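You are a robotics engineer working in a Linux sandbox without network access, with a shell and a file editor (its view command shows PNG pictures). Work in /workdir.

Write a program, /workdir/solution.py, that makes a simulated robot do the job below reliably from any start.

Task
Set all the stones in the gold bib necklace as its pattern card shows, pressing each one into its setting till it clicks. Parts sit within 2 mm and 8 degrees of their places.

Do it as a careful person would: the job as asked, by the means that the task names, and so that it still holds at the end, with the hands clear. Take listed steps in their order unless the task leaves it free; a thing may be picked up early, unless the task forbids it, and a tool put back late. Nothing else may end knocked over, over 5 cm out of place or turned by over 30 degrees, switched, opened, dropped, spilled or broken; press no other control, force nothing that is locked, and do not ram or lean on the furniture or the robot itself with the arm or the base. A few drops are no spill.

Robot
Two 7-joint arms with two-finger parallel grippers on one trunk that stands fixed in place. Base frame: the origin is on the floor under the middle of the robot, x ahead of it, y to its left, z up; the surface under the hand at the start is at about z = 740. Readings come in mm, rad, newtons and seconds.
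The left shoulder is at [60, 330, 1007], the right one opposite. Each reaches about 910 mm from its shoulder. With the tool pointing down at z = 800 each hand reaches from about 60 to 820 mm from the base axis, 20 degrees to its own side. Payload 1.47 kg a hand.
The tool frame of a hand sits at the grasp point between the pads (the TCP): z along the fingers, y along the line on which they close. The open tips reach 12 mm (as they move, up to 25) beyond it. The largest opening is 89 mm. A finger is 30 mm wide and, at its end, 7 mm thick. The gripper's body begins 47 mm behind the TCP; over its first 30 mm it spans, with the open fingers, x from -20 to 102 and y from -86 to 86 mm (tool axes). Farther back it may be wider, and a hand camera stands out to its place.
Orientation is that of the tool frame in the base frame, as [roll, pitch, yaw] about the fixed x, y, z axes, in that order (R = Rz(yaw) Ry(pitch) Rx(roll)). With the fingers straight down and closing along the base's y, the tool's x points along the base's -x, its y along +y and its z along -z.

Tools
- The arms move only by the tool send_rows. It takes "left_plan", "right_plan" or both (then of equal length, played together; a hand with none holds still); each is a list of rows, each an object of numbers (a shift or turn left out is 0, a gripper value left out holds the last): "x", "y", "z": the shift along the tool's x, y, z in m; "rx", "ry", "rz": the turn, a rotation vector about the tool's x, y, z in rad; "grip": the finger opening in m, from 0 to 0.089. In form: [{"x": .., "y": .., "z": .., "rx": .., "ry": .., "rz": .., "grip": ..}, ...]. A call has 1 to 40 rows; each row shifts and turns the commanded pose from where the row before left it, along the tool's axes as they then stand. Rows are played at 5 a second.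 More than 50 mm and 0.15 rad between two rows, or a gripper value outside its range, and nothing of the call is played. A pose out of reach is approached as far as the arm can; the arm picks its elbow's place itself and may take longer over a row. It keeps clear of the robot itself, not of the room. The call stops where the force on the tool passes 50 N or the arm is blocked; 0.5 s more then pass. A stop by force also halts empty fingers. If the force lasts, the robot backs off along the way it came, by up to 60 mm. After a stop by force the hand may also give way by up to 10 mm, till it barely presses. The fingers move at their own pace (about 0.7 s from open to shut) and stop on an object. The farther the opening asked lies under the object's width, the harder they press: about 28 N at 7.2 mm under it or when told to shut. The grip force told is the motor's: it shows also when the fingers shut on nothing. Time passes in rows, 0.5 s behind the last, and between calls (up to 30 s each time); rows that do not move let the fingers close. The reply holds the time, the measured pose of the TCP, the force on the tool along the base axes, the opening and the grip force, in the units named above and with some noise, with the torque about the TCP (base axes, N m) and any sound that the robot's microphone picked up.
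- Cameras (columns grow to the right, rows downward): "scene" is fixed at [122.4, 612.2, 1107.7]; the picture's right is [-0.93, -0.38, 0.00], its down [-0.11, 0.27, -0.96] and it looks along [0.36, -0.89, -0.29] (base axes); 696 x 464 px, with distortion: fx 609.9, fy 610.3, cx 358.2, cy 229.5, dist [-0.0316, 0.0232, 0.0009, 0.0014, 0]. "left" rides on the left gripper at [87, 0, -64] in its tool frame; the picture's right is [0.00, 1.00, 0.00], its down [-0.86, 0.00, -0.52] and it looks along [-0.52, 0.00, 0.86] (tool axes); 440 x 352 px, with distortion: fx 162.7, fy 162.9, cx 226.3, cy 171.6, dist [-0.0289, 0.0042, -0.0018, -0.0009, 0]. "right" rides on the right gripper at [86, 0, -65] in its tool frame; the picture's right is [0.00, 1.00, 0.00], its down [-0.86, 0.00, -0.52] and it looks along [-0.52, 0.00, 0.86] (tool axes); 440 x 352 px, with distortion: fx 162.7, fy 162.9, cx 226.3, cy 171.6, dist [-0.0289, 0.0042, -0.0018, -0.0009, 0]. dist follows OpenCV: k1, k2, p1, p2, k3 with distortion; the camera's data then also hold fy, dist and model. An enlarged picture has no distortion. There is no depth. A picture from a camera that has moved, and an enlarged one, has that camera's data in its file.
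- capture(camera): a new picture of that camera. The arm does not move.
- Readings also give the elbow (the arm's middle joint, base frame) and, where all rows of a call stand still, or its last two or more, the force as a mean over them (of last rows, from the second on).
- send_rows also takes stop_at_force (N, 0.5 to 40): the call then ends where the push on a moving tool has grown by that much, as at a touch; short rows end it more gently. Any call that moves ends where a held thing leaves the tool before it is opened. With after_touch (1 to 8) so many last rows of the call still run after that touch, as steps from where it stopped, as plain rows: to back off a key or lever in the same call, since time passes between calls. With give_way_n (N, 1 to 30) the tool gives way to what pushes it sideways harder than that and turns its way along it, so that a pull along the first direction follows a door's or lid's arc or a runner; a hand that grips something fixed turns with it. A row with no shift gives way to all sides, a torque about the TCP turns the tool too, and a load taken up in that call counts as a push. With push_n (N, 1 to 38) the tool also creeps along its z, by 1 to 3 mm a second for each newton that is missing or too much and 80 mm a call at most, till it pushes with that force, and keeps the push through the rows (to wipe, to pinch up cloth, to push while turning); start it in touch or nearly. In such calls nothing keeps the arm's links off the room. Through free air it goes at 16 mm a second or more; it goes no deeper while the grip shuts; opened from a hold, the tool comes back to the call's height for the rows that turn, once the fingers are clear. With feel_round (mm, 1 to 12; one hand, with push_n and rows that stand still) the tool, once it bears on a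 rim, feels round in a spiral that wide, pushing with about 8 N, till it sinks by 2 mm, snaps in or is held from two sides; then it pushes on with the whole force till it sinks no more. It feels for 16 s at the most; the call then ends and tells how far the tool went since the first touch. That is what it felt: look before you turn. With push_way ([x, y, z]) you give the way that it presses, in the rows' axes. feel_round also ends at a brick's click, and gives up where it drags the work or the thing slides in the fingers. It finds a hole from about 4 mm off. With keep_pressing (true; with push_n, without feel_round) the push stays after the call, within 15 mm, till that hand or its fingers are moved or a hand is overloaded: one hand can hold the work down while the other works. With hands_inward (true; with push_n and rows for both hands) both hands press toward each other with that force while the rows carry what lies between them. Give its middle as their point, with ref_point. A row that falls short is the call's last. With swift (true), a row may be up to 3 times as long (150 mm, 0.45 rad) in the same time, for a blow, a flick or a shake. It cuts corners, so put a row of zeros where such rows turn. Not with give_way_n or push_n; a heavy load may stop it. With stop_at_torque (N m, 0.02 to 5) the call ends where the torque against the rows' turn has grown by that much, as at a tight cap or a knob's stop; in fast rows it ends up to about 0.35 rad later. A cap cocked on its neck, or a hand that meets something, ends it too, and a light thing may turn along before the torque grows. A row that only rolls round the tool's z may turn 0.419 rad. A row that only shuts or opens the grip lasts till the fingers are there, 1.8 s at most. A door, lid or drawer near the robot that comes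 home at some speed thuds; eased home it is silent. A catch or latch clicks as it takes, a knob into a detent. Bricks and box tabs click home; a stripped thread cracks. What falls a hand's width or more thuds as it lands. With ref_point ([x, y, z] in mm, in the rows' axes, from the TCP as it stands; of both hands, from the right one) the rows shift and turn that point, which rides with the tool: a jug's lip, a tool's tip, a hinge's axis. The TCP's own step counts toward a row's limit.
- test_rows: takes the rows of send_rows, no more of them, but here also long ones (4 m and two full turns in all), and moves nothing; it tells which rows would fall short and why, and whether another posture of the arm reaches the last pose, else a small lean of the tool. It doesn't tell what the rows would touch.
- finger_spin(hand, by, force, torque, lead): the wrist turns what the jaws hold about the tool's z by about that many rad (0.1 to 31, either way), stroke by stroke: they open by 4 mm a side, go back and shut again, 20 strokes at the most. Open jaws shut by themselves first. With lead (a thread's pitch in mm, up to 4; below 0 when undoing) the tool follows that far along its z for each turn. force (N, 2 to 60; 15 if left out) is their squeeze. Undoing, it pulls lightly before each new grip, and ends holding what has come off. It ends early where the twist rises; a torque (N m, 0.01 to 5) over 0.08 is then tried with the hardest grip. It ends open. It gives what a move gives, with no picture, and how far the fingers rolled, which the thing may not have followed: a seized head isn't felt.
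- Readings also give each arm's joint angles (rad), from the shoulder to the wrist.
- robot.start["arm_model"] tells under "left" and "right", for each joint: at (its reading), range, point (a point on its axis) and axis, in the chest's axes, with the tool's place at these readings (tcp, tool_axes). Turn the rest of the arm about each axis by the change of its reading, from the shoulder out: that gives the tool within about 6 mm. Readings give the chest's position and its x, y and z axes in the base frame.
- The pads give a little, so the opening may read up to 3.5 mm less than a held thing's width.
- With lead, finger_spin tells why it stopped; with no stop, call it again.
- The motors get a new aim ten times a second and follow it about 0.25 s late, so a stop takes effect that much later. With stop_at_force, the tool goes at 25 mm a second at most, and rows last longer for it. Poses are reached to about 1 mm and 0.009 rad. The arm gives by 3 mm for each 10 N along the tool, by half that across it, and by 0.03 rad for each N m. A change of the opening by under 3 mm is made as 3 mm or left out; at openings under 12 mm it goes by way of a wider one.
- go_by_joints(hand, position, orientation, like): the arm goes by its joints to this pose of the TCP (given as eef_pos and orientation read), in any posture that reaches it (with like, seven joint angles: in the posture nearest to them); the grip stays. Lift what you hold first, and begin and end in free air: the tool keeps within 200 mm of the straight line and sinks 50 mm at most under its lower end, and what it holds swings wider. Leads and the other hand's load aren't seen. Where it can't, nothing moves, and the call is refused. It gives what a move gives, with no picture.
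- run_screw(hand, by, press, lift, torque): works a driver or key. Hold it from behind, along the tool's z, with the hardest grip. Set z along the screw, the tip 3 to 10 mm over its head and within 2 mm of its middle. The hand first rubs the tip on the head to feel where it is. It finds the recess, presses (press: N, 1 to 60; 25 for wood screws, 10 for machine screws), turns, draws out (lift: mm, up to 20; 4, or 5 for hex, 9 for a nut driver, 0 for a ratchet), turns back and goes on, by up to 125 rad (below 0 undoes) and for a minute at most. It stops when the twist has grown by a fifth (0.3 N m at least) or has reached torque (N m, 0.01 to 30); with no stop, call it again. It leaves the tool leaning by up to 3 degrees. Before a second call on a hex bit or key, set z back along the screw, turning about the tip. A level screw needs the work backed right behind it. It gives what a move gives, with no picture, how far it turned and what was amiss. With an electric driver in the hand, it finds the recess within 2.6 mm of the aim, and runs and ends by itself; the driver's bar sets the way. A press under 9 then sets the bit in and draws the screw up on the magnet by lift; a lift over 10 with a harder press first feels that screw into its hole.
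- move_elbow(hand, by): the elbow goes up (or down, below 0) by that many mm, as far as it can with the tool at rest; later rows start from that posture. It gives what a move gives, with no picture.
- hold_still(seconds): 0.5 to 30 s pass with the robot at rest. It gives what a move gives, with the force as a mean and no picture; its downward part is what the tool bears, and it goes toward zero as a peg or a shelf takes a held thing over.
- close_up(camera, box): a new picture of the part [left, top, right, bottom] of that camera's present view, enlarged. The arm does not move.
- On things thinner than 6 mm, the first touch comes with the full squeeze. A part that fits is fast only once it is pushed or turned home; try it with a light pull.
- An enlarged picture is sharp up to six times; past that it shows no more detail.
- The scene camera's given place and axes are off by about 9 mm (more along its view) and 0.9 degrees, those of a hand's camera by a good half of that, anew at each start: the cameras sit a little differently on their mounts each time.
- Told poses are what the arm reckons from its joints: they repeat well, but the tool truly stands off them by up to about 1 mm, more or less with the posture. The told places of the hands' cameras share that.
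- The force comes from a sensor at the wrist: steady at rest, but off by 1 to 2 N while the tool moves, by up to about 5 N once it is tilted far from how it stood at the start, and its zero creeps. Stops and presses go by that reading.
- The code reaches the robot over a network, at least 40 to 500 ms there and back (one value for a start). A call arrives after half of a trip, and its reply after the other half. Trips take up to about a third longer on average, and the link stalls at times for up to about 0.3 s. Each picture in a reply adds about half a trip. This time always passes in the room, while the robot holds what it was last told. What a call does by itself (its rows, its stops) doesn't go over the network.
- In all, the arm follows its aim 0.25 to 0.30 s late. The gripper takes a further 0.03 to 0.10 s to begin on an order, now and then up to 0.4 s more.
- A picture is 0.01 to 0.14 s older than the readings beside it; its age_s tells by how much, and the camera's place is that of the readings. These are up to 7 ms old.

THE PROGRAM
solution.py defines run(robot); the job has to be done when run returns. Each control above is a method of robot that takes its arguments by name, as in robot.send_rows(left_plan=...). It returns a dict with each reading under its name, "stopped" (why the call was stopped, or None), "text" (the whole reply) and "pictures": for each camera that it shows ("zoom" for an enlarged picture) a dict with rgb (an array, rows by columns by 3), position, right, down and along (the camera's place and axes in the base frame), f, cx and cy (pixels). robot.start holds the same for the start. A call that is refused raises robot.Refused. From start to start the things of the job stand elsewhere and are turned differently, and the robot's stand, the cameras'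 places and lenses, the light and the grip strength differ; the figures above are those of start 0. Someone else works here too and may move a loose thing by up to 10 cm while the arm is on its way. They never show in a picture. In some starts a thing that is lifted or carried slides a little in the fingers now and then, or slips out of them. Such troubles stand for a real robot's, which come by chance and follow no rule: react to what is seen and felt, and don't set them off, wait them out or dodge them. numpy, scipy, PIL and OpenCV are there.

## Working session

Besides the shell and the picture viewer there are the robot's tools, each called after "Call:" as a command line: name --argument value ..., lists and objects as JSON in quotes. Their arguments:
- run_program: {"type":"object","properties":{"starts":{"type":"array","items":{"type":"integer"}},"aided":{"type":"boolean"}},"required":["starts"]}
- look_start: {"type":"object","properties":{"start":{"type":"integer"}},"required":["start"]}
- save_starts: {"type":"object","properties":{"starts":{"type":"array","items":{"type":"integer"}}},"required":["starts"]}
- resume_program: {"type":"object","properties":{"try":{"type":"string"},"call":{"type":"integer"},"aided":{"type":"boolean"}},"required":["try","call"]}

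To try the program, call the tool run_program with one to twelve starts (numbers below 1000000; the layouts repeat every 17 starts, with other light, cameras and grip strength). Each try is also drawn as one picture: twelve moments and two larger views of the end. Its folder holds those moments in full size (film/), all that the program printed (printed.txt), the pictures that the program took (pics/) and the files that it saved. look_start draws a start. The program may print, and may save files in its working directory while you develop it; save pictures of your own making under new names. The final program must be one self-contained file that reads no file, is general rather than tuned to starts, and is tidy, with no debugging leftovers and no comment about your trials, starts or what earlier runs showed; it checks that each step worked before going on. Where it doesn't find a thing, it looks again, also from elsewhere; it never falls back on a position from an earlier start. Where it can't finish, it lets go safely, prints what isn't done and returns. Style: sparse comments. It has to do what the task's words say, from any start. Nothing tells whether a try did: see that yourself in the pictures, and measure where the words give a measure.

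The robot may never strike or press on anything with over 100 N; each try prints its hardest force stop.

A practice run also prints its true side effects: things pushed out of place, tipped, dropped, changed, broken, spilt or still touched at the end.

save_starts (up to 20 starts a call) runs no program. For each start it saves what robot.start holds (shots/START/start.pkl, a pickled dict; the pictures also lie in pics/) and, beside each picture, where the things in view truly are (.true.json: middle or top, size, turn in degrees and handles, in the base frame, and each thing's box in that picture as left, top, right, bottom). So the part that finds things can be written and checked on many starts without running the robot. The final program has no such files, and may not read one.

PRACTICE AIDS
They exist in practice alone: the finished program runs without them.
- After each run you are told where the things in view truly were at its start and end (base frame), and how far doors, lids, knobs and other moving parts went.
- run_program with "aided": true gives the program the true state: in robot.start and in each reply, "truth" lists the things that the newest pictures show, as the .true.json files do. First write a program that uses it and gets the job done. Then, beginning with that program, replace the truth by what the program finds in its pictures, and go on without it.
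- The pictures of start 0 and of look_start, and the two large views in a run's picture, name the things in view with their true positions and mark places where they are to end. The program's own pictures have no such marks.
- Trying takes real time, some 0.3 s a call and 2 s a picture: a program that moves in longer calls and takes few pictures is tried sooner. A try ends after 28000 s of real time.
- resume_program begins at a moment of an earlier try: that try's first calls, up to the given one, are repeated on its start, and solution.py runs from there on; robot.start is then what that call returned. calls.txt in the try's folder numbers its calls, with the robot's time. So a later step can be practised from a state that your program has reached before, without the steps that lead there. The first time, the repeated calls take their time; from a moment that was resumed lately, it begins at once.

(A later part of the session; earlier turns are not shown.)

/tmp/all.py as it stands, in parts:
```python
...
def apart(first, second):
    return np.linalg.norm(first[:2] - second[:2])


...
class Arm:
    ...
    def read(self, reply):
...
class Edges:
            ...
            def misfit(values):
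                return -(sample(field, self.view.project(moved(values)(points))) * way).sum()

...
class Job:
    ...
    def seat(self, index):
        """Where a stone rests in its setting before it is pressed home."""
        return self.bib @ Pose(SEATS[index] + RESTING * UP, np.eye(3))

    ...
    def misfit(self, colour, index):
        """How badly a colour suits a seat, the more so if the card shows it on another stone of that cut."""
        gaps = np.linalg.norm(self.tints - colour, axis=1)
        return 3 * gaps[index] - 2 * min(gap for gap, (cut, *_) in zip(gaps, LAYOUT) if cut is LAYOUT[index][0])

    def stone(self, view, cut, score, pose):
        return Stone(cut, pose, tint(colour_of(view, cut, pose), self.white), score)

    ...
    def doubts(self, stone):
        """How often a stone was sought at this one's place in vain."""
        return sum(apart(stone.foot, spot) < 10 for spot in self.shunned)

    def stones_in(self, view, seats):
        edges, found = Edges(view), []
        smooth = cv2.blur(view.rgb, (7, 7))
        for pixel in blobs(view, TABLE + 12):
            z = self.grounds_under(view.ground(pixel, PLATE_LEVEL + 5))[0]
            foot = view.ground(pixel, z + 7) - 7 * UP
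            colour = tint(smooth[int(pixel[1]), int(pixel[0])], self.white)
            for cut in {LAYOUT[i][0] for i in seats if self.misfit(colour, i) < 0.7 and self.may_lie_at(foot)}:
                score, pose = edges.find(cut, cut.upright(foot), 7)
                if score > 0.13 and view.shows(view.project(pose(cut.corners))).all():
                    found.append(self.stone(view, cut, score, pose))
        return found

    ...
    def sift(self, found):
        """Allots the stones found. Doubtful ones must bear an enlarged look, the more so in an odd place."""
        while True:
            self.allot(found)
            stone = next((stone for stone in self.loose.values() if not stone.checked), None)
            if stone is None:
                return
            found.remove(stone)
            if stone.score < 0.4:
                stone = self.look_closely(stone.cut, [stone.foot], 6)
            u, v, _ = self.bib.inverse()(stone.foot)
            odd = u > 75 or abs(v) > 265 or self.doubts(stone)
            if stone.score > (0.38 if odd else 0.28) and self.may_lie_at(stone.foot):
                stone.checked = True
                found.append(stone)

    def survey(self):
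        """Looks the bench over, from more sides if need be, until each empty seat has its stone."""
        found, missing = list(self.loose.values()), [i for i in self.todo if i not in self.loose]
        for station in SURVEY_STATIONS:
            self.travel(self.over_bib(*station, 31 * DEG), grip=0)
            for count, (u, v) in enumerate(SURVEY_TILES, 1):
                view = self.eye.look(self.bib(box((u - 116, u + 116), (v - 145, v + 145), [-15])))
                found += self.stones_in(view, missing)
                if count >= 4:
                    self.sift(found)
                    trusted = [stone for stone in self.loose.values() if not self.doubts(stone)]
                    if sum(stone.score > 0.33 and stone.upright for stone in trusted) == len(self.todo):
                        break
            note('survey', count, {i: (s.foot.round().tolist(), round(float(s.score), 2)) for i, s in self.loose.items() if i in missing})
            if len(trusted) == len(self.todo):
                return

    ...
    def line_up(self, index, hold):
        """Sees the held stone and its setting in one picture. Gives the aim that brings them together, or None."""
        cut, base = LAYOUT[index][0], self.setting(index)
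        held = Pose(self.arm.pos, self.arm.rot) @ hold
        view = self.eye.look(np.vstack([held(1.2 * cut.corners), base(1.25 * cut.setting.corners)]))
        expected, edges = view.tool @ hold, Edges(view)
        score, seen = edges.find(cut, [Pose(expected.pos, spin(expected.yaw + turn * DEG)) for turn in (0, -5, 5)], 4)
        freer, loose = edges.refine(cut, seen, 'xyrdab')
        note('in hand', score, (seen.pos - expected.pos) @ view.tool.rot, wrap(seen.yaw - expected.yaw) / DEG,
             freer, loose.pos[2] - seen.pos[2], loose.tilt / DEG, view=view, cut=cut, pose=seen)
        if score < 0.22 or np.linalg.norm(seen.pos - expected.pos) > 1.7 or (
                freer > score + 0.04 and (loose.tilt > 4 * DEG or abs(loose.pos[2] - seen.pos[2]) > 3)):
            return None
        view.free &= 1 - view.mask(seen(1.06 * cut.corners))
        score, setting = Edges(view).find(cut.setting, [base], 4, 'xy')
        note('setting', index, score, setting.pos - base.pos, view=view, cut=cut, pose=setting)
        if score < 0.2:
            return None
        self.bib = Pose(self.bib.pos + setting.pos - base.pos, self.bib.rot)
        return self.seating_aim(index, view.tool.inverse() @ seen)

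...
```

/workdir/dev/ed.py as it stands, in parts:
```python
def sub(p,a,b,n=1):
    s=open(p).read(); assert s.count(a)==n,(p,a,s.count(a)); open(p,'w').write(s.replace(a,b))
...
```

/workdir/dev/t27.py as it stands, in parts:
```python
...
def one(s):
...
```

```bash
cd /workdir; cat dev/src/d_view.py dev/src/e_bib.py dev/src/f_card.py dev/src/g_stones.py
```

```text
# ---------------------------------------------------------------- the hand camera

class View:
    """A picture with its camera. `mount` is the camera's shift and turn against its told place."""

    def __init__(self, picture, told, mount):
        self.rgb, self.told = picture.get('rgb'), told
        self.focus = np.array([picture['f'], picture.get('fy', picture['f'])])
        self.centre = np.array([picture['cx'], picture['cy']])
        self.dist = picture.get('dist')
        self.remount(mount)

    def remount(self, mount):
        self.pose = self.told @ Pose(mount[:3], rotation(mount[3:]))

    def project(self, points):
        seen = (points - self.pose.pos) @ self.pose.rot
        flat = seen[..., :2] / np.maximum(seen[..., 2:], 1.)
        if self.dist is not None:
            k1, k2, p1, p2, _ = self.dist
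            x, y = flat[..., 0], flat[..., 1]
            r = np.minimum(x * x + y * y, 9.)
            gain = 1 + r * (k1 + r * k2)
            flat = np.stack([x * gain + 2 * p1 * x * y + p2 * (r + 2 * x * x),
                             y * gain + 2 * p2 * x * y + p1 * (r + 2 * y * y)], -1)
        return self.centre + self.focus * flat

    def ground(self, pixels, z):
        """Where the rays of an enlarged picture meet the height z."""
        rays = at_height((pixels - self.centre) / self.focus, 1.) @ self.pose.rot.T
        return self.pose.pos + rays * (z - self.pose.pos[2]) / np.minimum(rays[..., 2:], -1e-3)

    def shows(self, pixels):
        return ((pixels > 2) & (pixels < np.array(self.rgb.shape[1::-1]) - 3)).all(-1)

    def mask(self, *bodies):
        """The pixels that these convex bodies cover."""
        mask = np.zeros(self.rgb.shape[:2], np.uint8)
        for corners in bodies:
            pixels = np.clip(self.project(corners), -9999, 9999).round().astype(np.int32)
            cv2.fillConvexPoly(mask, cv2.convexHull(pixels), 1)
        return mask


def sample(image, pixels):
    """Bilinear values at a line or grid of pixels."""
    grid = np.atleast_2d(pixels).astype(np.float32).reshape(len(pixels), -1, 2)
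    values = cv2.remap(image, grid, None, cv2.INTER_LINEAR)
    return values.reshape(pixels.shape[:-1] + image.shape[2:])


def box(x, y, z):
    return np.array([(a, b, c) for a in x for b in y for c in z], float)


def told_pose(picture):
    axes = np.array([picture['right'], picture['down'], picture['along']], float).T
    return Pose(np.array(picture['position'], float), Rotation.from_matrix(axes).as_matrix())


class Eye:
    def __init__(self, robot, arm):
        self.robot, self.arm = robot, arm
        self.lens = robot.start['pictures']['right']
        self.on_tool = Pose(CAMERA_AT, arm.rot.T @ told_pose(self.lens).rot)
        self.mount = np.zeros(6)
        self.offset = np.zeros(3)

    def look(self, points=None):
        """A picture, enlarged to frame the points if there are any."""
        tool = Pose(self.arm.pos, self.arm.rot)
        if points is None:
            picture = self.robot.capture(camera='right')['pictures']['right']
        else:
            pixels = View(self.lens, tool @ self.on_tool, self.mount).project(points)
            size = np.array(self.lens['rgb'].shape[1::-1])
            low, high = np.clip([pixels.min(0), pixels.max(0)], 0, size)
            half = size / 2 * np.clip(((high - low) / size).max(), 0.17, 0.9)
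            middle = np.clip((low + high) / 2, half, size - half)
            frame = np.r_[middle - half, middle + half].round().astype(int).tolist()
            picture = self.robot.close_up(camera='right', box=frame)['pictures']['zoom']
        told = told_pose(picture)
        told.pos -= self.offset
        view = View(picture, told, self.mount)
        view.tool, view.reading = told @ self.on_tool.inverse(), tool.pos
        view.free = 1 - view.mask(*(view.tool(part) for part in finger_shapes(self.arm.width)))
        return view

    def register(self, views):
        """Makes the camera's told places agree with the readings of the tool."""
        axes = np.vstack([np.c_[view.tool.rot, np.eye(3)] for view in views])
        gaps = np.concatenate([view.tool.pos - view.reading for view in views])
        own, common = np.linalg.lstsq(axes, gaps, rcond=0.02)[0].reshape(2, 3)
        self.on_tool.pos = self.on_tool.pos + own
        self.offset = self.offset + common
        for view in views:
            view.told.pos -= common


def finger_shapes(opening):
    """Bodies that hold the fingers and their links, in the tool's frame, with a little to spare."""
    inner, shapes = opening / 2 - 1, []
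    for side in (1, -1):
        shapes.append(box((-16, 16), side * np.array([inner, inner + 9]), (-25, TIP + 1)))
        shapes.append(box((-16, 16), side * np.array([inner, inner + 17]), (-25, 13)))
        shapes.append(np.vstack([box((-16, 16), side * np.array([inner, inner + 20]), [-12]),
                                 box((-8, 8), side * np.array([0, 56 + opening / 3]), [-45])]))
    return shapes + [box((-25, 25), (-55, 55), (-60, -45))]


# ---------------------------------------------------------------- finding the bib

def edge_samples(corners, keep_off):
    points, normals = [], []
    for a, b in zip(corners[:-1], corners[1:]):
        way = unit(b - a)
        steps = np.arange(keep_off, np.linalg.norm(b - a) - keep_off, 1.)
        points.append(a + steps[:, None] * way)
        normals.append(np.tile([way[1], -way[0]], (len(steps), 1)))
    return at_height(np.vstack(points), 0.), at_height(np.vstack(normals), 0.)


EDGE_POINTS, EDGE_NORMALS = (np.vstack(part) for part in zip(edge_samples(BIB_EDGE[1:-1], 2.),
                                                             edge_samples(NECK_EDGE[1:-1], 0.3)))
EDGE_GLOW = 0.28  # pixels by which a bright edge seems to stand out


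def spot_bib(view, cell=3.):
    """Matches the bright bib on its dark board anywhere in a picture. Gives the match and the pose."""
    corner = view.pose.pos[:2] - 150 * cell
    grid = at_height(corner + cell * np.moveaxis(np.mgrid[:300, :300], 0, -1), PLATE_LEVEL)
    pixels = view.project(grid)
    plan = np.sqrt(sample(view.rgb, pixels)[..., 0].astype(np.float32))
    plan[sample(view.free, pixels) == 0] = plan.mean()
    plan += np.indices(plan.shape).sum(0) % 2 * 0.5
    best = (-1., None)
    for yaw in np.arange(-180, 180, 4) * DEG:
        outline = (at_height(BIB_OUTLINE, 0.) - BIB_MIDDLE) @ spin(yaw).T / cell + 45
        shape = np.zeros((91, 91), np.uint8)
        cv2.fillPoly(shape, [(16 * outline[:, 1::-1]).round().astype(np.int32)], 1, shift=4)
        near = cv2.dilate(shape, cv2.getStructuringElement(cv2.MORPH_ELLIPSE, (13, 13)))
        match = cv2.matchTemplate(plan, shape.astype(np.float32), cv2.TM_CCOEFF_NORMED, mask=near.astype(np.float32))
        row, column = np.unravel_index(match.argmax(), match.shape)
        if match.max() > best[0]:
            best = (match.max(), Pose(grid[row + 45, column + 45] - spin(yaw) @ BIB_MIDDLE, spin(yaw)))
    return best


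def find_bib_edge(view, bib, reach):
    """Pixels of the bib's edge where it faces away from the camera, with the index of their model points."""
    points, normals = bib(EDGE_POINTS), EDGE_NORMALS @ bib.rot.T
    pixels = view.project(points)
    along = unit(view.project(points + np.cross(UP, normals)) - pixels)
    outward = view.project(points + normals) - pixels
    outward -= along * (outward * along).sum(1, keepdims=True)
    limit = np.clip(reach * np.linalg.norm(outward, axis=1), 2., 25.)
    steps = np.arange(-29, 29.1, 0.25)
    lines = pixels[:, None] + steps[:, None] * unit(outward)[:, None]
    red = sample(cv2.GaussianBlur(view.rgb[..., 0].astype(np.float32), (0, 0), 0.5), lines)
    inside, outside = red[:, :-24], red[:, 24:]
    drop = (red[:, 8:-16] - red[:, 16:-8]) / (inside + outside + 40)
    drop[np.abs(steps[12:-12]) > limit[:, None]] = 0
    rows, peak = np.arange(len(points)), drop.argmax(1)
    inside, outside = inside[rows, peak], outside[rows, peak]
    window = red[rows[:, None], peak[:, None] + np.arange(25)]
    share = np.clip((window - outside[:, None]) / np.maximum(inside - outside, 1)[:, None], 0, 1)
    found = pixels + (steps[peak] + 0.25 * (share.sum(1) - 0.5))[:, None] * unit(outward)
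    good = (((points - view.pose.pos) * normals).sum(1) > 0) & (inside > 1.35 * outside + 12)
    good &= view.shows(lines[rows, peak]) & view.shows(lines[rows, peak + 24])
    good &= sample(cv2.erode(view.free, np.ones((7, 7), np.uint8)), found) > 0
    return rows[good], found[good]


def edge_misses(view, bib, index, pixels):
    points = bib(EDGE_POINTS[index])
    seen = view.project(points)
    along = unit(view.project(points + 0.1 * np.cross(UP, EDGE_NORMALS[index] @ bib.rot.T)) - seen)
    return ((pixels - seen) * along[:, ::-1] * [-1, 1]).sum(1) - EDGE_GLOW


def fit_bib(views, bib, mount, reaches, calibrate=False):
    """Fits the bib's place, and with `calibrate` the camera's mount, to the bib's edge in the views.

    Gives both, and the number of edge points that agree in the poorest view.
    """
    def apply(values):
        for view in views:
            view.remount(mount + values[3:9] * [1, 1, 1, 0.01, 0.01, 0.01])
        return [standing(*(bib.pos + np.r_[values[:2], 0] + sway), bib.yaw + values[2] / 100)
                for sway in values[9:].reshape(-1, 3)]

    def misses(values):
        return [edge_misses(view, pose, *edge) for view, pose, edge in zip(views, apply(values), edges)]

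    def cost(values):
        miss = np.concatenate(misses(values)) / (reach / 2)
        priors = np.r_[0.1, 0.1, 0.1, np.repeat([0.1, 0.5] if calibrate else [1e3, 1e3], 3),
                       np.full(3 * len(views), 3. if reach < 2 else 100.)]
        return np.r_[np.sign(miss) * np.sqrt(np.log1p(miss ** 2)) * reach / 2, priors * values]

    values = np.zeros(9 + 3 * len(views))
    for reach in reaches:
        edges = [find_bib_edge(view, pose, reach) for view, pose in zip(views, apply(values))]
        values = optimize.least_squares(cost, values, max_nfev=15).x
    agreeing = min((np.abs(miss) < 0.7).sum() for miss in misses(values))
    fitted = standing(*(bib.pos + np.r_[values[:2], 0]), bib.yaw + values[2] / 100)
    return fitted, mount + values[3:9] * [1, 1, 1, 0.01, 0.01, 0.01], agreeing

# ---------------------------------------------------------------- reading the card

def tint(rgb, white):
    """A colour without its brightness and without the cast of the light."""
    rgb = (np.asarray(rgb, float) + 4) / white
    return rgb / rgb.max(-1, keepdims=True)


def whitening(mask):
    """The affine map that takes a round unit blob to the mask's mean and spread."""
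    points = np.argwhere(mask)[:, ::-1]
    values, axes = np.linalg.eigh(np.cov(points.T))
    return np.vstack([np.c_[axes * np.sqrt(values) @ axes.T, points.mean(0)], [0, 0, 1]])


def read_card(rgb):
    """Finds the drawn bib in an upright picture.

    Gives the paper's colour, the tint at each seat and two pixels of the card's lower edge, or None.
    """
    def drawn(points):
        return np.array([120., 20.]) - np.asarray(points, float)[:, 1::-1]

    shape = np.zeros((220, 240), np.float32)
    cv2.fillPoly(shape, [drawn(BIB_OUTLINE).round().astype(np.int32)], 1)
    pierced = shape.copy()
    for (cut, *_), seat in zip(LAYOUT, SEATS):
        cv2.fillPoly(pierced, [drawn(cut.outline + seat[:2]).round().astype(np.int32)], 0)
    brightest = np.percentile(rgb[:len(rgb) // 2], 92, (0, 1))
    red, green, blue = np.moveaxis((cv2.GaussianBlur(rgb, (0, 0), 0.8) + 1.) / (brightest + 1), 2, 0)
    best, best_warp = 0.88, None
    for limit in np.arange(0.56, 0.95, 0.06):
        yellow = (blue < limit * green) & (green > 0.84 * red) & (green < 1.08 * red)
        labels, _ = ndimage.label(ndimage.binary_fill_holes(ndimage.binary_closing(yellow, iterations=4)))
        for label in np.flatnonzero(np.bincount(labels.ravel())[1:] > 1500) + 1:
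            blob = labels == label
            warp = (whitening(blob) @ np.linalg.inv(whitening(shape))).astype(np.float32)
            try:
                for model, seen, blur in ((shape, blob, 31), (pierced, yellow, 31), (pierced, yellow, 9)):
                    match, warp = cv2.findTransformECC(model, seen.astype(np.float32), warp, cv2.MOTION_HOMOGRAPHY,
                                                       (3, 40, 1e-5), None, blur)
            except cv2.error:
                continue
            ends = cv2.perspectiveTransform(drawn(BIB_EDGE)[None], warp)[0]
            if match > best and (ends > -3).all() and (ends < np.array(rgb.shape[1::-1]) + 3).all():
                best, best_warp = match, warp
    if best_warp is None:
        return None
    flat = cv2.warpPerspective(rgb, best_warp, shape.shape[::-1], flags=cv2.INTER_LINEAR | cv2.WARP_INVERSE_MAP)
    spots = drawn(np.vstack([[-35, 0, 0], SEATS])).round().astype(int)
    paper, *colours = (np.median(flat[y - 3:y + 4, x - 3:x + 4], (0, 1)) for x, y in spots)
    if (paper < 0.5 * brightest).any():
        return None
    foot = cv2.perspectiveTransform(drawn([(-182, 90), (-182, -90)])[None], best_warp)[0]
    return paper / paper.max(), tint(colours, paper), foot


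# ---------------------------------------------------------------- seeing stones

class Edges:
    """The edges in a picture, to which a stone's facets can be fitted."""

    def __init__(self, view):
        self.view = view
        image = cv2.GaussianBlur(np.log(view.rgb.astype(np.float32) + 12), (0, 0), 0.9)
        dx, dy = (cv2.Sobel(image, cv2.CV_32F, *order) / 8 for order in ((1, 0), (0, 1)))
        size = np.sqrt((dx * dx + dy * dy).sum(2)) + 1e-6
        strength = size / (size + 0.03) * size / cv2.dilate(size, np.ones((5, 5), np.uint8)) * view.free
        self.field = np.dstack([(dy * dy - dx * dx).sum(2), -2 * (dx * dy).sum(2)]) * (strength / size ** 2)[..., None]

    def blurred(self, sigma):
        return cv2.GaussianBlur(self.field, (0, 0), sigma)

    def scale(self, pos):
        return self.view.focus[0] / max((pos - self.view.pose.pos) @ self.view.pose.rot[:, 2], 30.)

    def wire(self, solid, pose):
        """The visible points of a solid's edges, their doubled directions in the picture and their length."""
        sight = unit(pose.inverse()(self.view.pose.pos) - solid.points)
        facing = (solid.faces * sight[:, None]).sum(2)
        seen = facing.max(1) > 0.02
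        points = solid.points[seen]
        pixels = self.view.project(pose(points))
        run = (self.view.project(pose(points + 0.1 * solid.tangents[seen])) - pixels) @ [1, 1j]
        weight = np.abs(run) * np.where(facing[seen].min(1) < 0.02, 2., 1.)
        weight *= 0.3 + 0.7 * sample(self.view.free, pixels)
        way = (run / (np.abs(run) + 1e-9)) ** 2 * weight / weight.sum()
        return points, np.c_[way.real, way.imag], weight.sum()

    def score(self, solid, pose):
        points, way, _ = self.wire(solid, pose)
        return (sample(self.field, self.view.project(pose(points))) * way).sum()

    def evidence(self, solid, score, pose):
        """Unlike the score, which is a mean, this doesn't favour a pose for showing few edges."""
        return (score - 0.1) * self.wire(solid, pose)[2]

    def slide(self, solid, poses, reach):
        """Slides each pose about on its own height. Gives them where they match best, the best first."""
        shrink = min(1., 2. / self.scale(poses[0].pos))
        field = cv2.resize(self.blurred(0.9 / shrink), None, fx=shrink, fy=shrink, interpolation=cv2.INTER_AREA)
        span = int(reach * self.scale(poses[0].pos) * shrink) + 1
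        pad = span + 60
        field = np.pad(field, ((pad, pad), (pad, pad), (0, 0)))
        found = []
        for pose in poses:
            points, way, length = self.wire(solid, pose)
            cells = ((self.view.project(pose(points)) + 0.5) * shrink + pad).astype(int)[:, ::-1]
            low, high = cells.min(0), cells.max(0) + 1
            if (low < span).any() or (high + span > field.shape[:2]).any():
                continue
            shape = np.zeros((*(high - low), 2), np.float32)
            np.add.at(shape, tuple((cells - low).T), way)
            match = cv2.matchTemplate(field[low[0] - span:high[0] + span, low[1] - span:high[1] + span],
                                      shape, cv2.TM_CCORR)
            shift = (np.array(cv2.minMaxLoc(match)[3]) - span) / shrink
            middle = pose(STONE_MIDDLE)
            moved = self.view.ground(self.view.project(middle) + shift, middle[2])
            found.append(((match.max() - 0.05) * length, Pose(pose.pos + moved - middle, pose.rot)))
        return [pose for _, pose in sorted(found, key=lambda item: -item[0])]

    def refine(self, solid, pose, free):
        """Fits the pose in x, y, r (yaw), d (distance from the camera) and a, b (tilt). Gives score and pose."""
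        moves = dict(zip('xyzabr', np.diag([1, 1, 1, 0.1, 0.1, 0.1])))
        moves['d'] = np.r_[4 * unit(pose(STONE_MIDDLE) - self.view.pose.pos), 0, 0, 0]
        basis = np.array([moves[name] for name in free])
        for blur in (0.35, 0.12):
            field = self.blurred(max(0.6, blur * self.scale(pose.pos)))
            points, way, _ = self.wire(solid, pose)

            def moved(values):
                change = values @ basis
                rot = rotation(change[3:]) @ pose.rot
                return Pose(pose(STONE_MIDDLE) + change[:3] - rot @ STONE_MIDDLE, rot)

            def misfit(values):
                return -(sample(field, self.view.project(moved(values)(points))) * way).sum()

            simplex = np.vstack([np.zeros(len(free)), 1.5 * blur * np.eye(len(free))])
            pose = moved(optimize.minimize(misfit, simplex[0], method='Nelder-Mead', options=dict(
                initial_simplex=simplex, xatol=0.1 * blur, fatol=1e-3, maxfev=400)).x)
        return self.score(solid, pose), pose

    def find(self, solid, poses, reach, free='xyr', tries=3):
        """The best fit that any of the poses leads to, with its score."""
        fits = [self.refine(solid, pose, free) for pose in self.slide(solid, poses, reach)[:tries]]
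        return max(fits, key=lambda fit: self.evidence(solid, *fit), default=(0., poses[0]))

    def find_stone(self, cut, feet, reach, sure):
        """A stone is taken to stand upright if it scores over `sure`, or unless it fits clearly better otherwise."""
        best = max((self.find(cut, cut.upright(foot), reach) for foot in feet), key=lambda fit: fit[0])
        if best[0] < sure:
            bar = 1.15 * self.evidence(cut, *best)
            for poses in (poses for foot in feet for poses in [cut.upright(foot)] + cut.tumbled(foot)):
                score, pose = self.find(cut, poses, reach, 'xyrab', tries=2)
                evidence = self.evidence(cut, score, pose)
                if evidence > bar and pose.tilt > 3 * DEG and score > (0.4 if pose.tilt > 45 * DEG else 0.3):
                    best, bar = (score, pose), evidence
        return best


def blobs(view, z):
    """Pixels of stone-sized patches that differ from what lies all round them."""
    scale = view.focus[0] / (view.pose.pos[2] - z)
    image = np.log(cv2.GaussianBlur(view.rgb.astype(np.float32), (0, 0), 2.2 * scale) + 12)
    contrasts = []
    for angle in np.arange(12) * np.pi / 6:
        shift = np.c_[np.eye(2), 18 * scale * level(angle)[:2]]
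        beside = cv2.warpAffine(image, shift, image.shape[1::-1], borderMode=cv2.BORDER_REPLICATE)
        brighter = (image - beside).mean(2)
        contrasts.append(np.linalg.norm(image - beside - brighter[..., None], axis=2) + 0.8 * np.maximum(brighter, 0))
    contrast = cv2.GaussianBlur(np.sort(contrasts, 0)[1], (0, 0), 2.5 * scale) * view.free
    peaks = (contrast == ndimage.maximum_filter(contrast, int(24 * scale))) & (contrast > 0.11)
    return np.argwhere(peaks)[:, ::-1].astype(float)


def colour_of(view, cut, pose):
    inside = view.mask(pose(0.8 * cut.corners + UP)) & view.free
    pixels = view.rgb[inside > 0].astype(float)
    if not len(pixels):
        return np.ones(3)
    return np.median(pixels / (pixels.sum(1, keepdims=True) + 1), 0) * np.median(pixels.sum(1))
```

```bash
cd /workdir; cat dev/src/h_plan.py; cat dev/ed.py; cat dev/final.py; cat dev/build.sh
```

```text
# ---------------------------------------------------------------- choosing grasps

CRUISE = TABLE + 73
CARD_WIDTH = 420.
LEANS = np.array([0, -10, 10, -15, 15, -20, 20, -25, 25, -30]) * DEG
SHIFTS = (0, -5, 5, -9, 9, -11.5, 11.5)
USUAL_OFFSET = 8.  # a leaning hand takes a stone toward the fingers' lower corner


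@dataclass(eq=False)
class Stone:
    cut: Cut
    pose: Pose
    colour: np.ndarray
    score: float
    checked: bool = False

    @property
    def foot(self):
        return self.cut.foot(self.pose)

    @property
    def upright(self):
        return self.pose.tilt < 3 * DEG

    @property
    def tumbled(self):
        return self.pose.tilt > 45 * DEG

    @property
    def upside_down(self):
        return self.pose.tilt > 150 * DEG

    @property
    def on_side(self):
        return self.tumbled and not self.upside_down

    @property
    def on_board(self):
        return self.foot[2] > BOARD_TOP - 5

    def holds(self):
        """Bearings of the lines on which the jaws can close on it, each with how much it is disliked."""
        if self.on_side:
            axis = bearing(self.pose.rot[:, 2])
            return [(axis + np.pi / 2, 0.), (axis, 6.)]
        return [(bearing(self.pose.rot @ level(hold)), 4. * (rank >= self.cut.sure))
                for rank, hold in enumerate(self.cut.holds)]

    def span(self, line):
        """Its width along a line, and the greatest height at which both jaws still meet it."""
        corners = self.pose(self.cut.corners)
        across = corners @ level(line)
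        top = min(corners[side > side.max() - 1.4, 2].max() for side in (across, -across)) - 1
        return np.ptp(across), max(top, self.foot[2] + 7) if self.tumbled else top


@dataclass
class Grasp:
    aim: np.ndarray
    width: float
    opening: float
    slack: float  # how much higher than aimed the jaws would still hold
    roll: float  # by leaning this much more, the hand turns the stone's crown upward
    final: bool  # the stone can go to its seat without being put down
    lift: float = 0.  # how far the aim was raised to clear what lies round the stone

    def above(self):
        return np.r_[self.aim[:2], max(CRUISE, self.aim[2] + 15), self.aim[3:]]

    def lift_over(self, points):
        """How much higher the hand must stay for the closing fingers to pass over the points."""
        lean = self.aim[4]
        x, y, z = tool_at(self.aim).inverse()(points).T
        x, depth = x * np.copysign(1, lean), TIP + 0.7 - z
        lift = np.minimum(depth / np.cos(lean), (16 + x) / (np.sin(abs(lean)) + 1e-6))
        return lift[(x < 16) & (np.abs(y) < self.opening / 2 + 8.5 + depth / 5)].max(initial=0.)


def hand_corners(opening):
    knuckle = 56 + 0.34 * opening
    return np.vstack([box((-16, 16), (-knuckle, knuckle), [-48]), box((-38, 38), (-52, 52), (-60, -150)),
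                      box([-57], (-30, 30), (-78, -122)), box((75, 111), (-21, 21), (-60, -100)),
                      at_height(ellipse(53, 53, 8), -170.)])


def spare_reach(aim):
    """Below 0 where the arm would be folded tight or, which weighs more, stretched straight."""
    tool = tool_at(aim)
    wrist, along = tool(-247 * UP) - SHOULDER, tool.rot[:, 2]
    stretch = np.linalg.norm(wrist - 76 * unit(wrist - along * (wrist @ along)))
    return min(6 * (641 - stretch), stretch - 165)


class Room:
    """Where the hand may be: over the ground that the stones lie on, short of the card and within reach."""

    def __init__(self, board, card):
        self.board, self.card = board, card
        self.right, self.left = board.pos[1] - 190, board.pos[1] + 190

    def include(self, stones):
        sides = sorted(stone.foot[1] for stone in stones)
        self.right = min([self.right] + [side - 40 for side in sides[1:]])
        self.left = max([self.left] + [side + 40 for side in sides[:-1]])

    def off_board(self, points):
        """How far points lie beside the board; below 0 over it."""
        local = self.board.inverse()(points)[..., :2]
        return np.maximum(BOARD[0] - local, local - BOARD[1]).max(-1)

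    def off_card(self, points):
        """How far points lie before the card, which leans back, or beside it."""
        x, y, z = self.card.inverse()(points).T
        return np.maximum(0.55 * z - x, np.abs(y) - CARD_WIDTH / 2)

    def spare(self, aim, opening):
        tool = tool_at(aim)
        corners = tool(hand_corners(opening))
        _, y, z = corners.T
        return min(min(y.min(), tool(-205 * UP)[1] - 110) - min(self.right, aim[1] - 25),
                   max(self.left, aim[1] + 25) - y[z < TABLE + 140].max(initial=-np.inf),
                   self.off_card(corners).min() - 15, 2 * (z.min() - TABLE - 40), spare_reach(aim))

    def round_board(self, away, z):
        """Points all round the board at a distance and a height."""
        (a, b), (c, d) = BOARD + [[-away], [away]]
        return at_height(self.board(edge_samples(np.array([(a, b), (c, b), (c, d), (a, d), (a, b)]), 0.)[0]), z)


def finger_gap(pos, heading, opening, points):
    """The gap between the fingertips round `pos` and the nearest of the points."""
    local = np.abs((points - pos) @ spin(heading))
    return np.maximum(local[:, 0] - 16, local[:, 1] - opening / 2 - 7.5).min(initial=np.inf)


def points_of(placed):
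    return np.vstack([np.zeros((0, 3))] + [pose(solid.points) for solid, pose in placed])


def righting(stone, heading, lean, shift):
    """How far the hand can roll a stone toward upright, and how far from the fingers' middle it takes it.

    A stone to be rolled is taken near the middle, so that it comes down together with the fingers.
    """
    if stone.on_board and stone.upside_down and lean == LEANS.min() and not shift:
        return 88 * DEG, np.clip(stone.span(heading)[0] / 2 - 12.5, -1.5, 1.5)
    if stone.on_board and stone.on_side and lean <= 0 and stone.pose.rot[:, 2] @ level(heading) > 0.4:
        return 50 * DEG, 4.
    return 0., USUAL_OFFSET


def grasps(stone, board):
    """Each way to hold a stone with the fingertips just clear of the ground, and how much it is disliked.

    Beside the stone's own lines, those of the board are offered: they may be the only ones with room.
    """
    foot, holds = stone.foot, stone.holds()
    leans = [0.] if stone.upright and stone.on_board else LEANS
    for rank, (line, cost) in enumerate(holds + [(board.yaw, 15.), (board.yaw + np.pi / 2, 15.)]):
        width, top = stone.span(line)
        opening = width + (5 if foot[2] > PLATE_LEVEL - 1 else 8)
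        for heading, lean, shift in product(wrap(line + np.array([1, -1]) * np.pi / 2), leans, SHIFTS):
            roll, offset = (0., USUAL_OFFSET) if cost else righting(stone, heading, lean, shift)
            along, flips = shift - np.sign(lean) * offset, roll > 60 * DEG
            if abs(heading) >= HEADING_LIMIT or abs(along) >= 14:
                continue
            gap = 0.5 if flips else 1.3 if lean else 3.
            z = foot[2] + gap + (15 + along * np.sign(lean)) * np.sin(abs(lean))
            aim = np.r_[at_height(foot, z) - attitude(heading, lean) @ [along, 0, TIP], heading, lean]
            final = rank < len(holds) and stone.upright and not lean and not shift
            onto_round_end = flips and stone.cut is TEARDROP and stone.pose.rot[:, 0] @ level(heading) > 0
            yield (Grasp(aim, width, opening, top - z, roll, final),
                   cost + 0.8 * abs(shift) + 6 * (abs(along) > 10) + 12 * onto_round_end)


def choose_grasp(stone, obstacles, room, now, seat, neighbours, failed):
    """The best grasp for a stone. Those like the aims in `failed` are avoided."""
    def nearby(points):
        return points[np.linalg.norm(points - stone.foot, axis=1) < 50]

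    obstacles = nearby(np.vstack([obstacles, room.round_board(0, BOARD_TOP)]))
    behind = room.off_board(stone.pose(stone.cut.corners)).max()
    rim = nearby(room.round_board(behind + 2, TRAY_RIM))  # beside the board, a tray may stand close behind the stone
    rim_cost = 5 * (stone.foot[2] < TABLE + 2 and behind < 75)
    options = []
    for grasp, cost in grasps(stone, room.board):
        heading, lean = grasp.aim[3:]
        grasp.lift = grasp.lift_over(obstacles)
        grasp.aim, grasp.slack = raised(grasp.aim, grasp.lift), grasp.slack - grasp.lift
        cost += 4 * grasp.lift + 50 * max(0, 1.3 - grasp.slack) + rim_cost * grasp.lift_over(rim)
        cost += 25 * abs(lean + grasp.roll / 2) - 50 * bool(grasp.roll) + abs(heading - now[3])
        cost += 2 * max(0, -room.spare(grasp.aim, grasp.opening))
        cost += sum(np.interp(np.linalg.norm(aim - grasp.aim), (0, 6, 40), (35, 12, 0)) * np.cos(heading - aim[3]) ** 4
                    for aim in failed)
        heading += wrap(seat.yaw - stone.pose.yaw, stone.cut.period)
        detour = 100 + 10 * abs(heading) if stone.upright and abs(stone.foot[2] - BOARD_TOP) < 1 else 6
        if grasp.final:
            direct = 3 * abs(heading) + 6 * max(0, 2.5 - finger_gap(seat.pos, heading, grasp.width + 4, neighbours))
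            grasp.final = not grasp.lift and abs(heading) < HEADING_LIMIT and direct < detour
        options.append((cost + (direct if grasp.final else detour), grasp))
    return min(options, key=lambda option: option[0])[1]
def sub(p,a,b,n=1):
    s=open(p).read(); assert s.count(a)==n,(p,a,s.count(a)); open(p,'w').write(s.replace(a,b))
def between(p,a,b,new):
    s=open(p).read(); i=s.index(a); j=s.index(b,i) if b else len(s); open(p,'w').write(s[:i]+new+s[j:])
A,B,C,D,E,F,G,H,I=['/workdir/dev/src/'+n for n in 'a_base.py b_model.py c_arm.py d_view.py e_bib.py f_card.py g_stones.py h_plan.py i_job.py'.split()]
"""Builds the final solution.py: the sources without the notes."""
import ast,glob,re
src='\n\n\n'.join(open(f).read().strip('\n') for f in sorted(glob.glob('/workdir/dev/src/*.py')))+'\n'
drop=set()
for n in ast.walk(ast.parse(src)):
    if (isinstance(n,ast.Expr) and isinstance(n.value,ast.Call) and getattr(n.value.func,'id','')=='note') or (isinstance(n,ast.Assign) and getattr(n.targets[0],'id','')=='note'):
        drop|=set(range(n.lineno,n.end_lineno+1))
out=''.join(l for i,l in enumerate(src.splitlines(True),1) if i not in drop)
ast.parse(out); assert not re.search(r'\bnote\b',out)
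open('/workdir/solution.py','w').write(out)
names=re.findall(r'[A-Za-z_]\w*',out)
print(len(out.splitlines()),'lines; longest',max(map(len,out.splitlines())))
defs=set(re.findall(r'^\s*(?:def|class) (\w+)',out,re.M))|set(re.findall(r'\b([A-Z][A-Z_]+)\b',out))|set(re.findall(r'self\.(\w+)',out))
print('used once:',[d for d in defs if names.count(d)<2])
#!/bin/bash
cd /workdir; cat dev/src/*.py $1 dev/logwrap.py > solution.py; python3 -c "import ast;ast.parse(open('solution.py').read())"; python3 -m pyflakes solution.py 2>/dev/null
```

```bash
cd /workdir; cp -r dev/src dev/src_v20; python3 - <<'EOF'
exec(open('dev/ed.py').read())
sub(I,'''        """How often a stone was sought at this one's place in vain."""
        return sum(apart(stone.foot, spot) < 10 for spot in self.shunned)
''','''        """Counts the times a stone was sought at this one's place in vain. An empty setting can look like one."""
        in_a_setting = any(apart(stone.foot, self.seat(index).pos) < 8 for index in self.todo)
        return sum(apart(stone.foot, spot) < 10 for spot in self.shunned) + 3 * in_a_setting
''')
sub(I,"(0.38 if odd else 0.28)","(0.38 if odd else 0.24)")
sub(I,"stone.score > 0.33 and stone.upright","stone.score > 0.29 and stone.upright")
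sub(I,"if score < 0.22 or np","if score < 0.19 or np")
sub(I,"self.misfit(colour, i) < 0.7 and","self.misfit(colour, i) < 0.9 and")
EOF
cat dev/t27.py; cat dev/t26.py; ls runs; ls runs/020* | head -30
```

```text
"""Survey margins on the logged first tiles."""
exec(open('dev/off.py').read())
import multiprocessing as mp,inspect,re
LAY=pickle.load(open('dev/layouts.pkl','rb'))
src=open('/tmp/all.py').read(); b=src[src.index('def blobs'):src.index('def colour_of')]
exec(b.replace('def blobs','def blobs2').replace('contrast > 0.11','contrast > 0.03').replace('.astype(float)\n','.astype(float),contrast[peaks]\n'))
runs={}
for run in sorted(glob.glob('runs/01[2-9]_*')+glob.glob('runs/02[1-9]_*')):
    if glob.glob(run+'/log.pkl'): runs[run.split('start')[1]]=run
def one(s):
    run=runs[s]; L=pickle.load(open(run+'/log.pkl','rb')); N=pickle.load(open(run+'/notes.pkl','rb'))
    a=[n['a'] for n in N if n['a'][0]=='calibrated'][0]; k=[n['call'] for n in N if n['a'][0]=='card'][0]
    dec=lambda p:dict(p,rgb=cv2.imdecode(p['png'],1))
    white,tints,_=read_card(dec(L[k][2]['pictures']['right'])['rgb']); job=Job.__new__(Job); job.tints=tints
    V=[]
    for n,kw,o in L[k+1:]:
        if n.startswith('close_up') and len(V)<4:
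            p=dec(o['pictures']['zoom']); t=told_pose(p); t.pos-=a[5]; v=View(p,t,a[3]); v.free=np.ones(p['rgb'].shape[:2],np.uint8); V.append(v)
    out=[]
    for t in LAY[int(s)%17][1]:
        cut=cutof(t); foot=at_height(t['centre'],744); best=None
        for v in V:
            if not v.shows(v.project(foot+cut.corners)).all(): continue
            if not hasattr(v,'B'): v.B=blobs2(v,752); v.E=Edges(v)
            d=np.linalg.norm(v.B[0]-v.project(foot+7*UP),axis=1); i=d.argmin()
            if d[i]>12: continue
            f=v.ground(v.B[0][i],751)-7*UP; sc,p=v.E.find(cut,cut.upright(f),7); col=tint(colour_of(v,cut,p),white)
            idx=min((i for i in range(13) if LAYOUT[i][0] is cut),key=lambda i:job.misfit(col,i))
            px=v.B[0][i].astype(int); c0=tint(cv2.blur(v.rgb,(7,7))[px[1],px[0]],white)
            r=(idx,v.B[1][i],sc,job.misfit(c0,idx),job.misfit(col,idx))
            if best is None or r[2]>best[2]: best=r
        if best: out.append(best)
        else: print(s,'no blob',t['name'],t['centre'])
    return out
with mp.Pool(2) as P: R=np.array(sum(P.map(one,list(runs)),[]))
print(len(runs),'starts')
for i in sorted(set(R[:,0])):
    x=R[R[:,0]==i]; print(int(i),LAYOUT[int(i)][0].name,len(x),'contrast',np.percentile(x[:,1],[0,5,50]),'score',np.percentile(x[:,2],[0,5,50]),'misfit px',np.percentile(x[:,3],[95,100]),'body',np.percentile(x[:,4],[95,100]))
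import glob,pickle,sys,numpy as np
np.set_printoptions(suppress=True,precision=2,linewidth=200)
D={}
def add(k,v,run): D.setdefault(k,[]).append((float(v),run))
for run in sorted(sum((glob.glob(f'/workdir/runs/{p}_*') for p in sys.argv[1:]),[])):
    N=pickle.load(open(run+'/notes.pkl','rb')); r=run.split('/')[-1].replace('_start',':')
    for k,n in enumerate(N):
        a=n['a']; t=f"{r}@{n['call']}"
        if a[0]=='bib': add('bib match >0.75',a[1],t)
        if a[0]=='calibrated': add('calib >120',a[4],t)
        if a[0]=='track': add('track >150',a[3],t)
        if a[0]=='in hand': add('in hand >0.22',a[1],t); add('-hand off <1.7',-np.linalg.norm(a[2]),t)
        if a[0]=='setting': add('setting >0.2',a[2],t)
        if a[0]=='inspect' and a[2]>0.25: add('inspect >0.3',a[2],t)
        if a[0]=='inspect' and a[2]>0.35: add('-misfit <0.75',-a[3],t)
for k,v in D.items():
    v.sort(); x=np.array([a for a,_ in v]); print(k,len(v),np.percentile(x,[1,5,50]),[(round(a,2),b) for a,b in v[:7]])
002_start12
003_start13
004_start13
005_start13
006_start14
007_start13
008_start15
009_start33
009_start40
009_start61
009_start80
010_start33
011_start32
011_start34
011_start37
011_start41
011_start45
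011_start46
011_start47
011_start50
012_start100
012_start101
012_start102
012_start103
012_start104
012_start105
012_start106
012_start107
012_start108
012_start109
012_start110
012_start111
013_start119
013_start120
013_start122
013_start125
013_start127
013_start128
013_start130
013_start133
014_start136
014_start139
014_start142
014_start144
014_start145
014_start147
014_start150
014_start152
015_start139
015_start144
015_start145
015_start147
015_start150
015_start153
015_start155
015_start157
015_start160
015_start163
016_start120
016_start128
016_start34
016_start37
016_start61
017_start128
017_start144
017_start34
017_start37
017_start61
018_start139
018_start144
018_start147
018_start150
018_start155
018_start157
018_start160
018_start163
019_start139
019_start144
019_start147
019_start150
019_start163
019_start37
020_start200
020_start201
020_start202
020_start203
020_start204
020_start205
020_start206
020_start207
020_start208
020_start209
020_start210
020_start211
runs/020_start200:
calls.txt
film
film.png
pics
printed.txt
solution.py

runs/020_start201:
calls.txt
film
film.png
pics
printed.txt
solution.py

runs/020_start202:
calls.txt
film
film.png
pics
printed.txt
solution.py

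runs/020_start203:
calls.txt
film
film.png
pics
printed.txt
```

```bash
cd /workdir; python3 dev/t26.py 011 012 019; (time OMP_NUM_THREADS=1 python3 dev/fake.py 3 16) 2>&1 | tail -30
```

```text
3 [ 620 -275] wall-limit -462 elbow -334.0 -354.0 -236.0 z 1216.0 swings 10 relays 10 lifts 0 miss 0.0 J 0.12 q4 1.76 cpu 6
16 [ 770 -225] wall-limit -412 elbow -325.0 -301.0 -141.0 z 1032.0 swings 5 relays 10 lifts 0 miss 0.0 J 0.11 q4 0.65 cpu 5

real	0m11.325s
user	0m11.123s
sys	0m0.112sTraceback (most recent call last):
  File "/workdir/dev/t26.py", line 15, in <module>
    if a[0]=='inspect' and a[2]>0.35: add('-misfit <0.75',-a[3],t)
                                      ~~~^^^^^^^^^^^^^^^^^^^^^^^^^
  File "/workdir/dev/t26.py", line 4, in add
    def add(k,v,run): D.setdefault(k,[]).append((float(v),run))
                                                 ~~~~~^^^
TypeError: only length-1 arrays can be converted to Python scalars
```

```bash
cd /workdir; python3 dev/t26.py 012 019; python3 dev/final.py; python3 -m pyflakes solution.py
```

```text
bib match >0.75 18 [0.89 0.89 0.93] [(0.89, '012:100@3'), (0.89, '019:139@3'), (0.89, '019:147@3'), (0.9, '019:150@3'), (0.91, '012:104@4'), (0.91, '012:102@3'), (0.91, '012:101@5')]
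calib >120 18 [291. 291. 296.] [(291.0, '012:108@18'), (291.0, '019:147@16'), (292.0, '019:139@18'), (294.0, '019:144@18'), (295.0, '012:101@20'), (295.0, '012:104@17'), (295.0, '012:105@18')]
inspect >0.3 934 [0.4  0.43 0.52] [(0.25, '012:110@449'), (0.34, '012:100@395'), (0.36, '012:111@134'), (0.36, '012:109@436'), (0.38, '012:110@525'), (0.38, '012:108@447'), (0.38, '012:106@418')]
-misfit <0.75 932 [-0.42 -0.31 -0.11] [(-0.65, '012:110@228'), (-0.56, '012:110@205'), (-0.55, '012:110@217'), (-0.5, '019:37@587'), (-0.47, '012:105@347'), (-0.46, '012:104@226'), (-0.45, '012:108@233')]
in hand >0.22 171 [0.29 0.31 0.4 ] [(0.26, '012:111@157'), (0.29, '012:104@147'), (0.29, '012:108@110'), (0.29, '012:101@152'), (0.29, '012:108@150'), (0.3, '012:111@397'), (0.31, '012:108@393')]
-hand off <1.7 171 [-1.08 -0.79 -0.5 ] [(-1.75, '012:101@398'), (-1.3, '012:101@187'), (-0.99, '012:109@254'), (-0.81, '012:104@147'), (-0.8, '012:109@48'), (-0.8, '012:101@116'), (-0.8, '012:108@456')]
setting >0.2 170 [0.45 0.47 0.55] [(0.44, '012:110@153'), (0.44, '012:104@108'), (0.45, '012:108@110'), (0.45, '012:110@118'), (0.45, '012:108@150'), (0.46, '012:100@176'), (0.47, '012:111@108')]
track >150 168 [324.67 326.   330.  ] [(319.0, '019:144@599'), (324.0, '012:101@430'), (325.0, '012:102@209'), (325.0, '012:102@278'), (326.0, '012:100@191'), (326.0, '012:100@317'), (326.0, '012:100@393')]
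1439 lines; longest 119
used once: ['TM_CCORR', '__matmul__', 'WARP_INVERSE_MAP', 'TM_CCOEFF_NORMED', 'MOTION_HOMOGRAPHY', 'INTER_AREA', '__call__', 'MORPH_ELLIPSE', 'BORDER_REPLICATE', 'ZXY']
python3.13: No module named pyflakes
```

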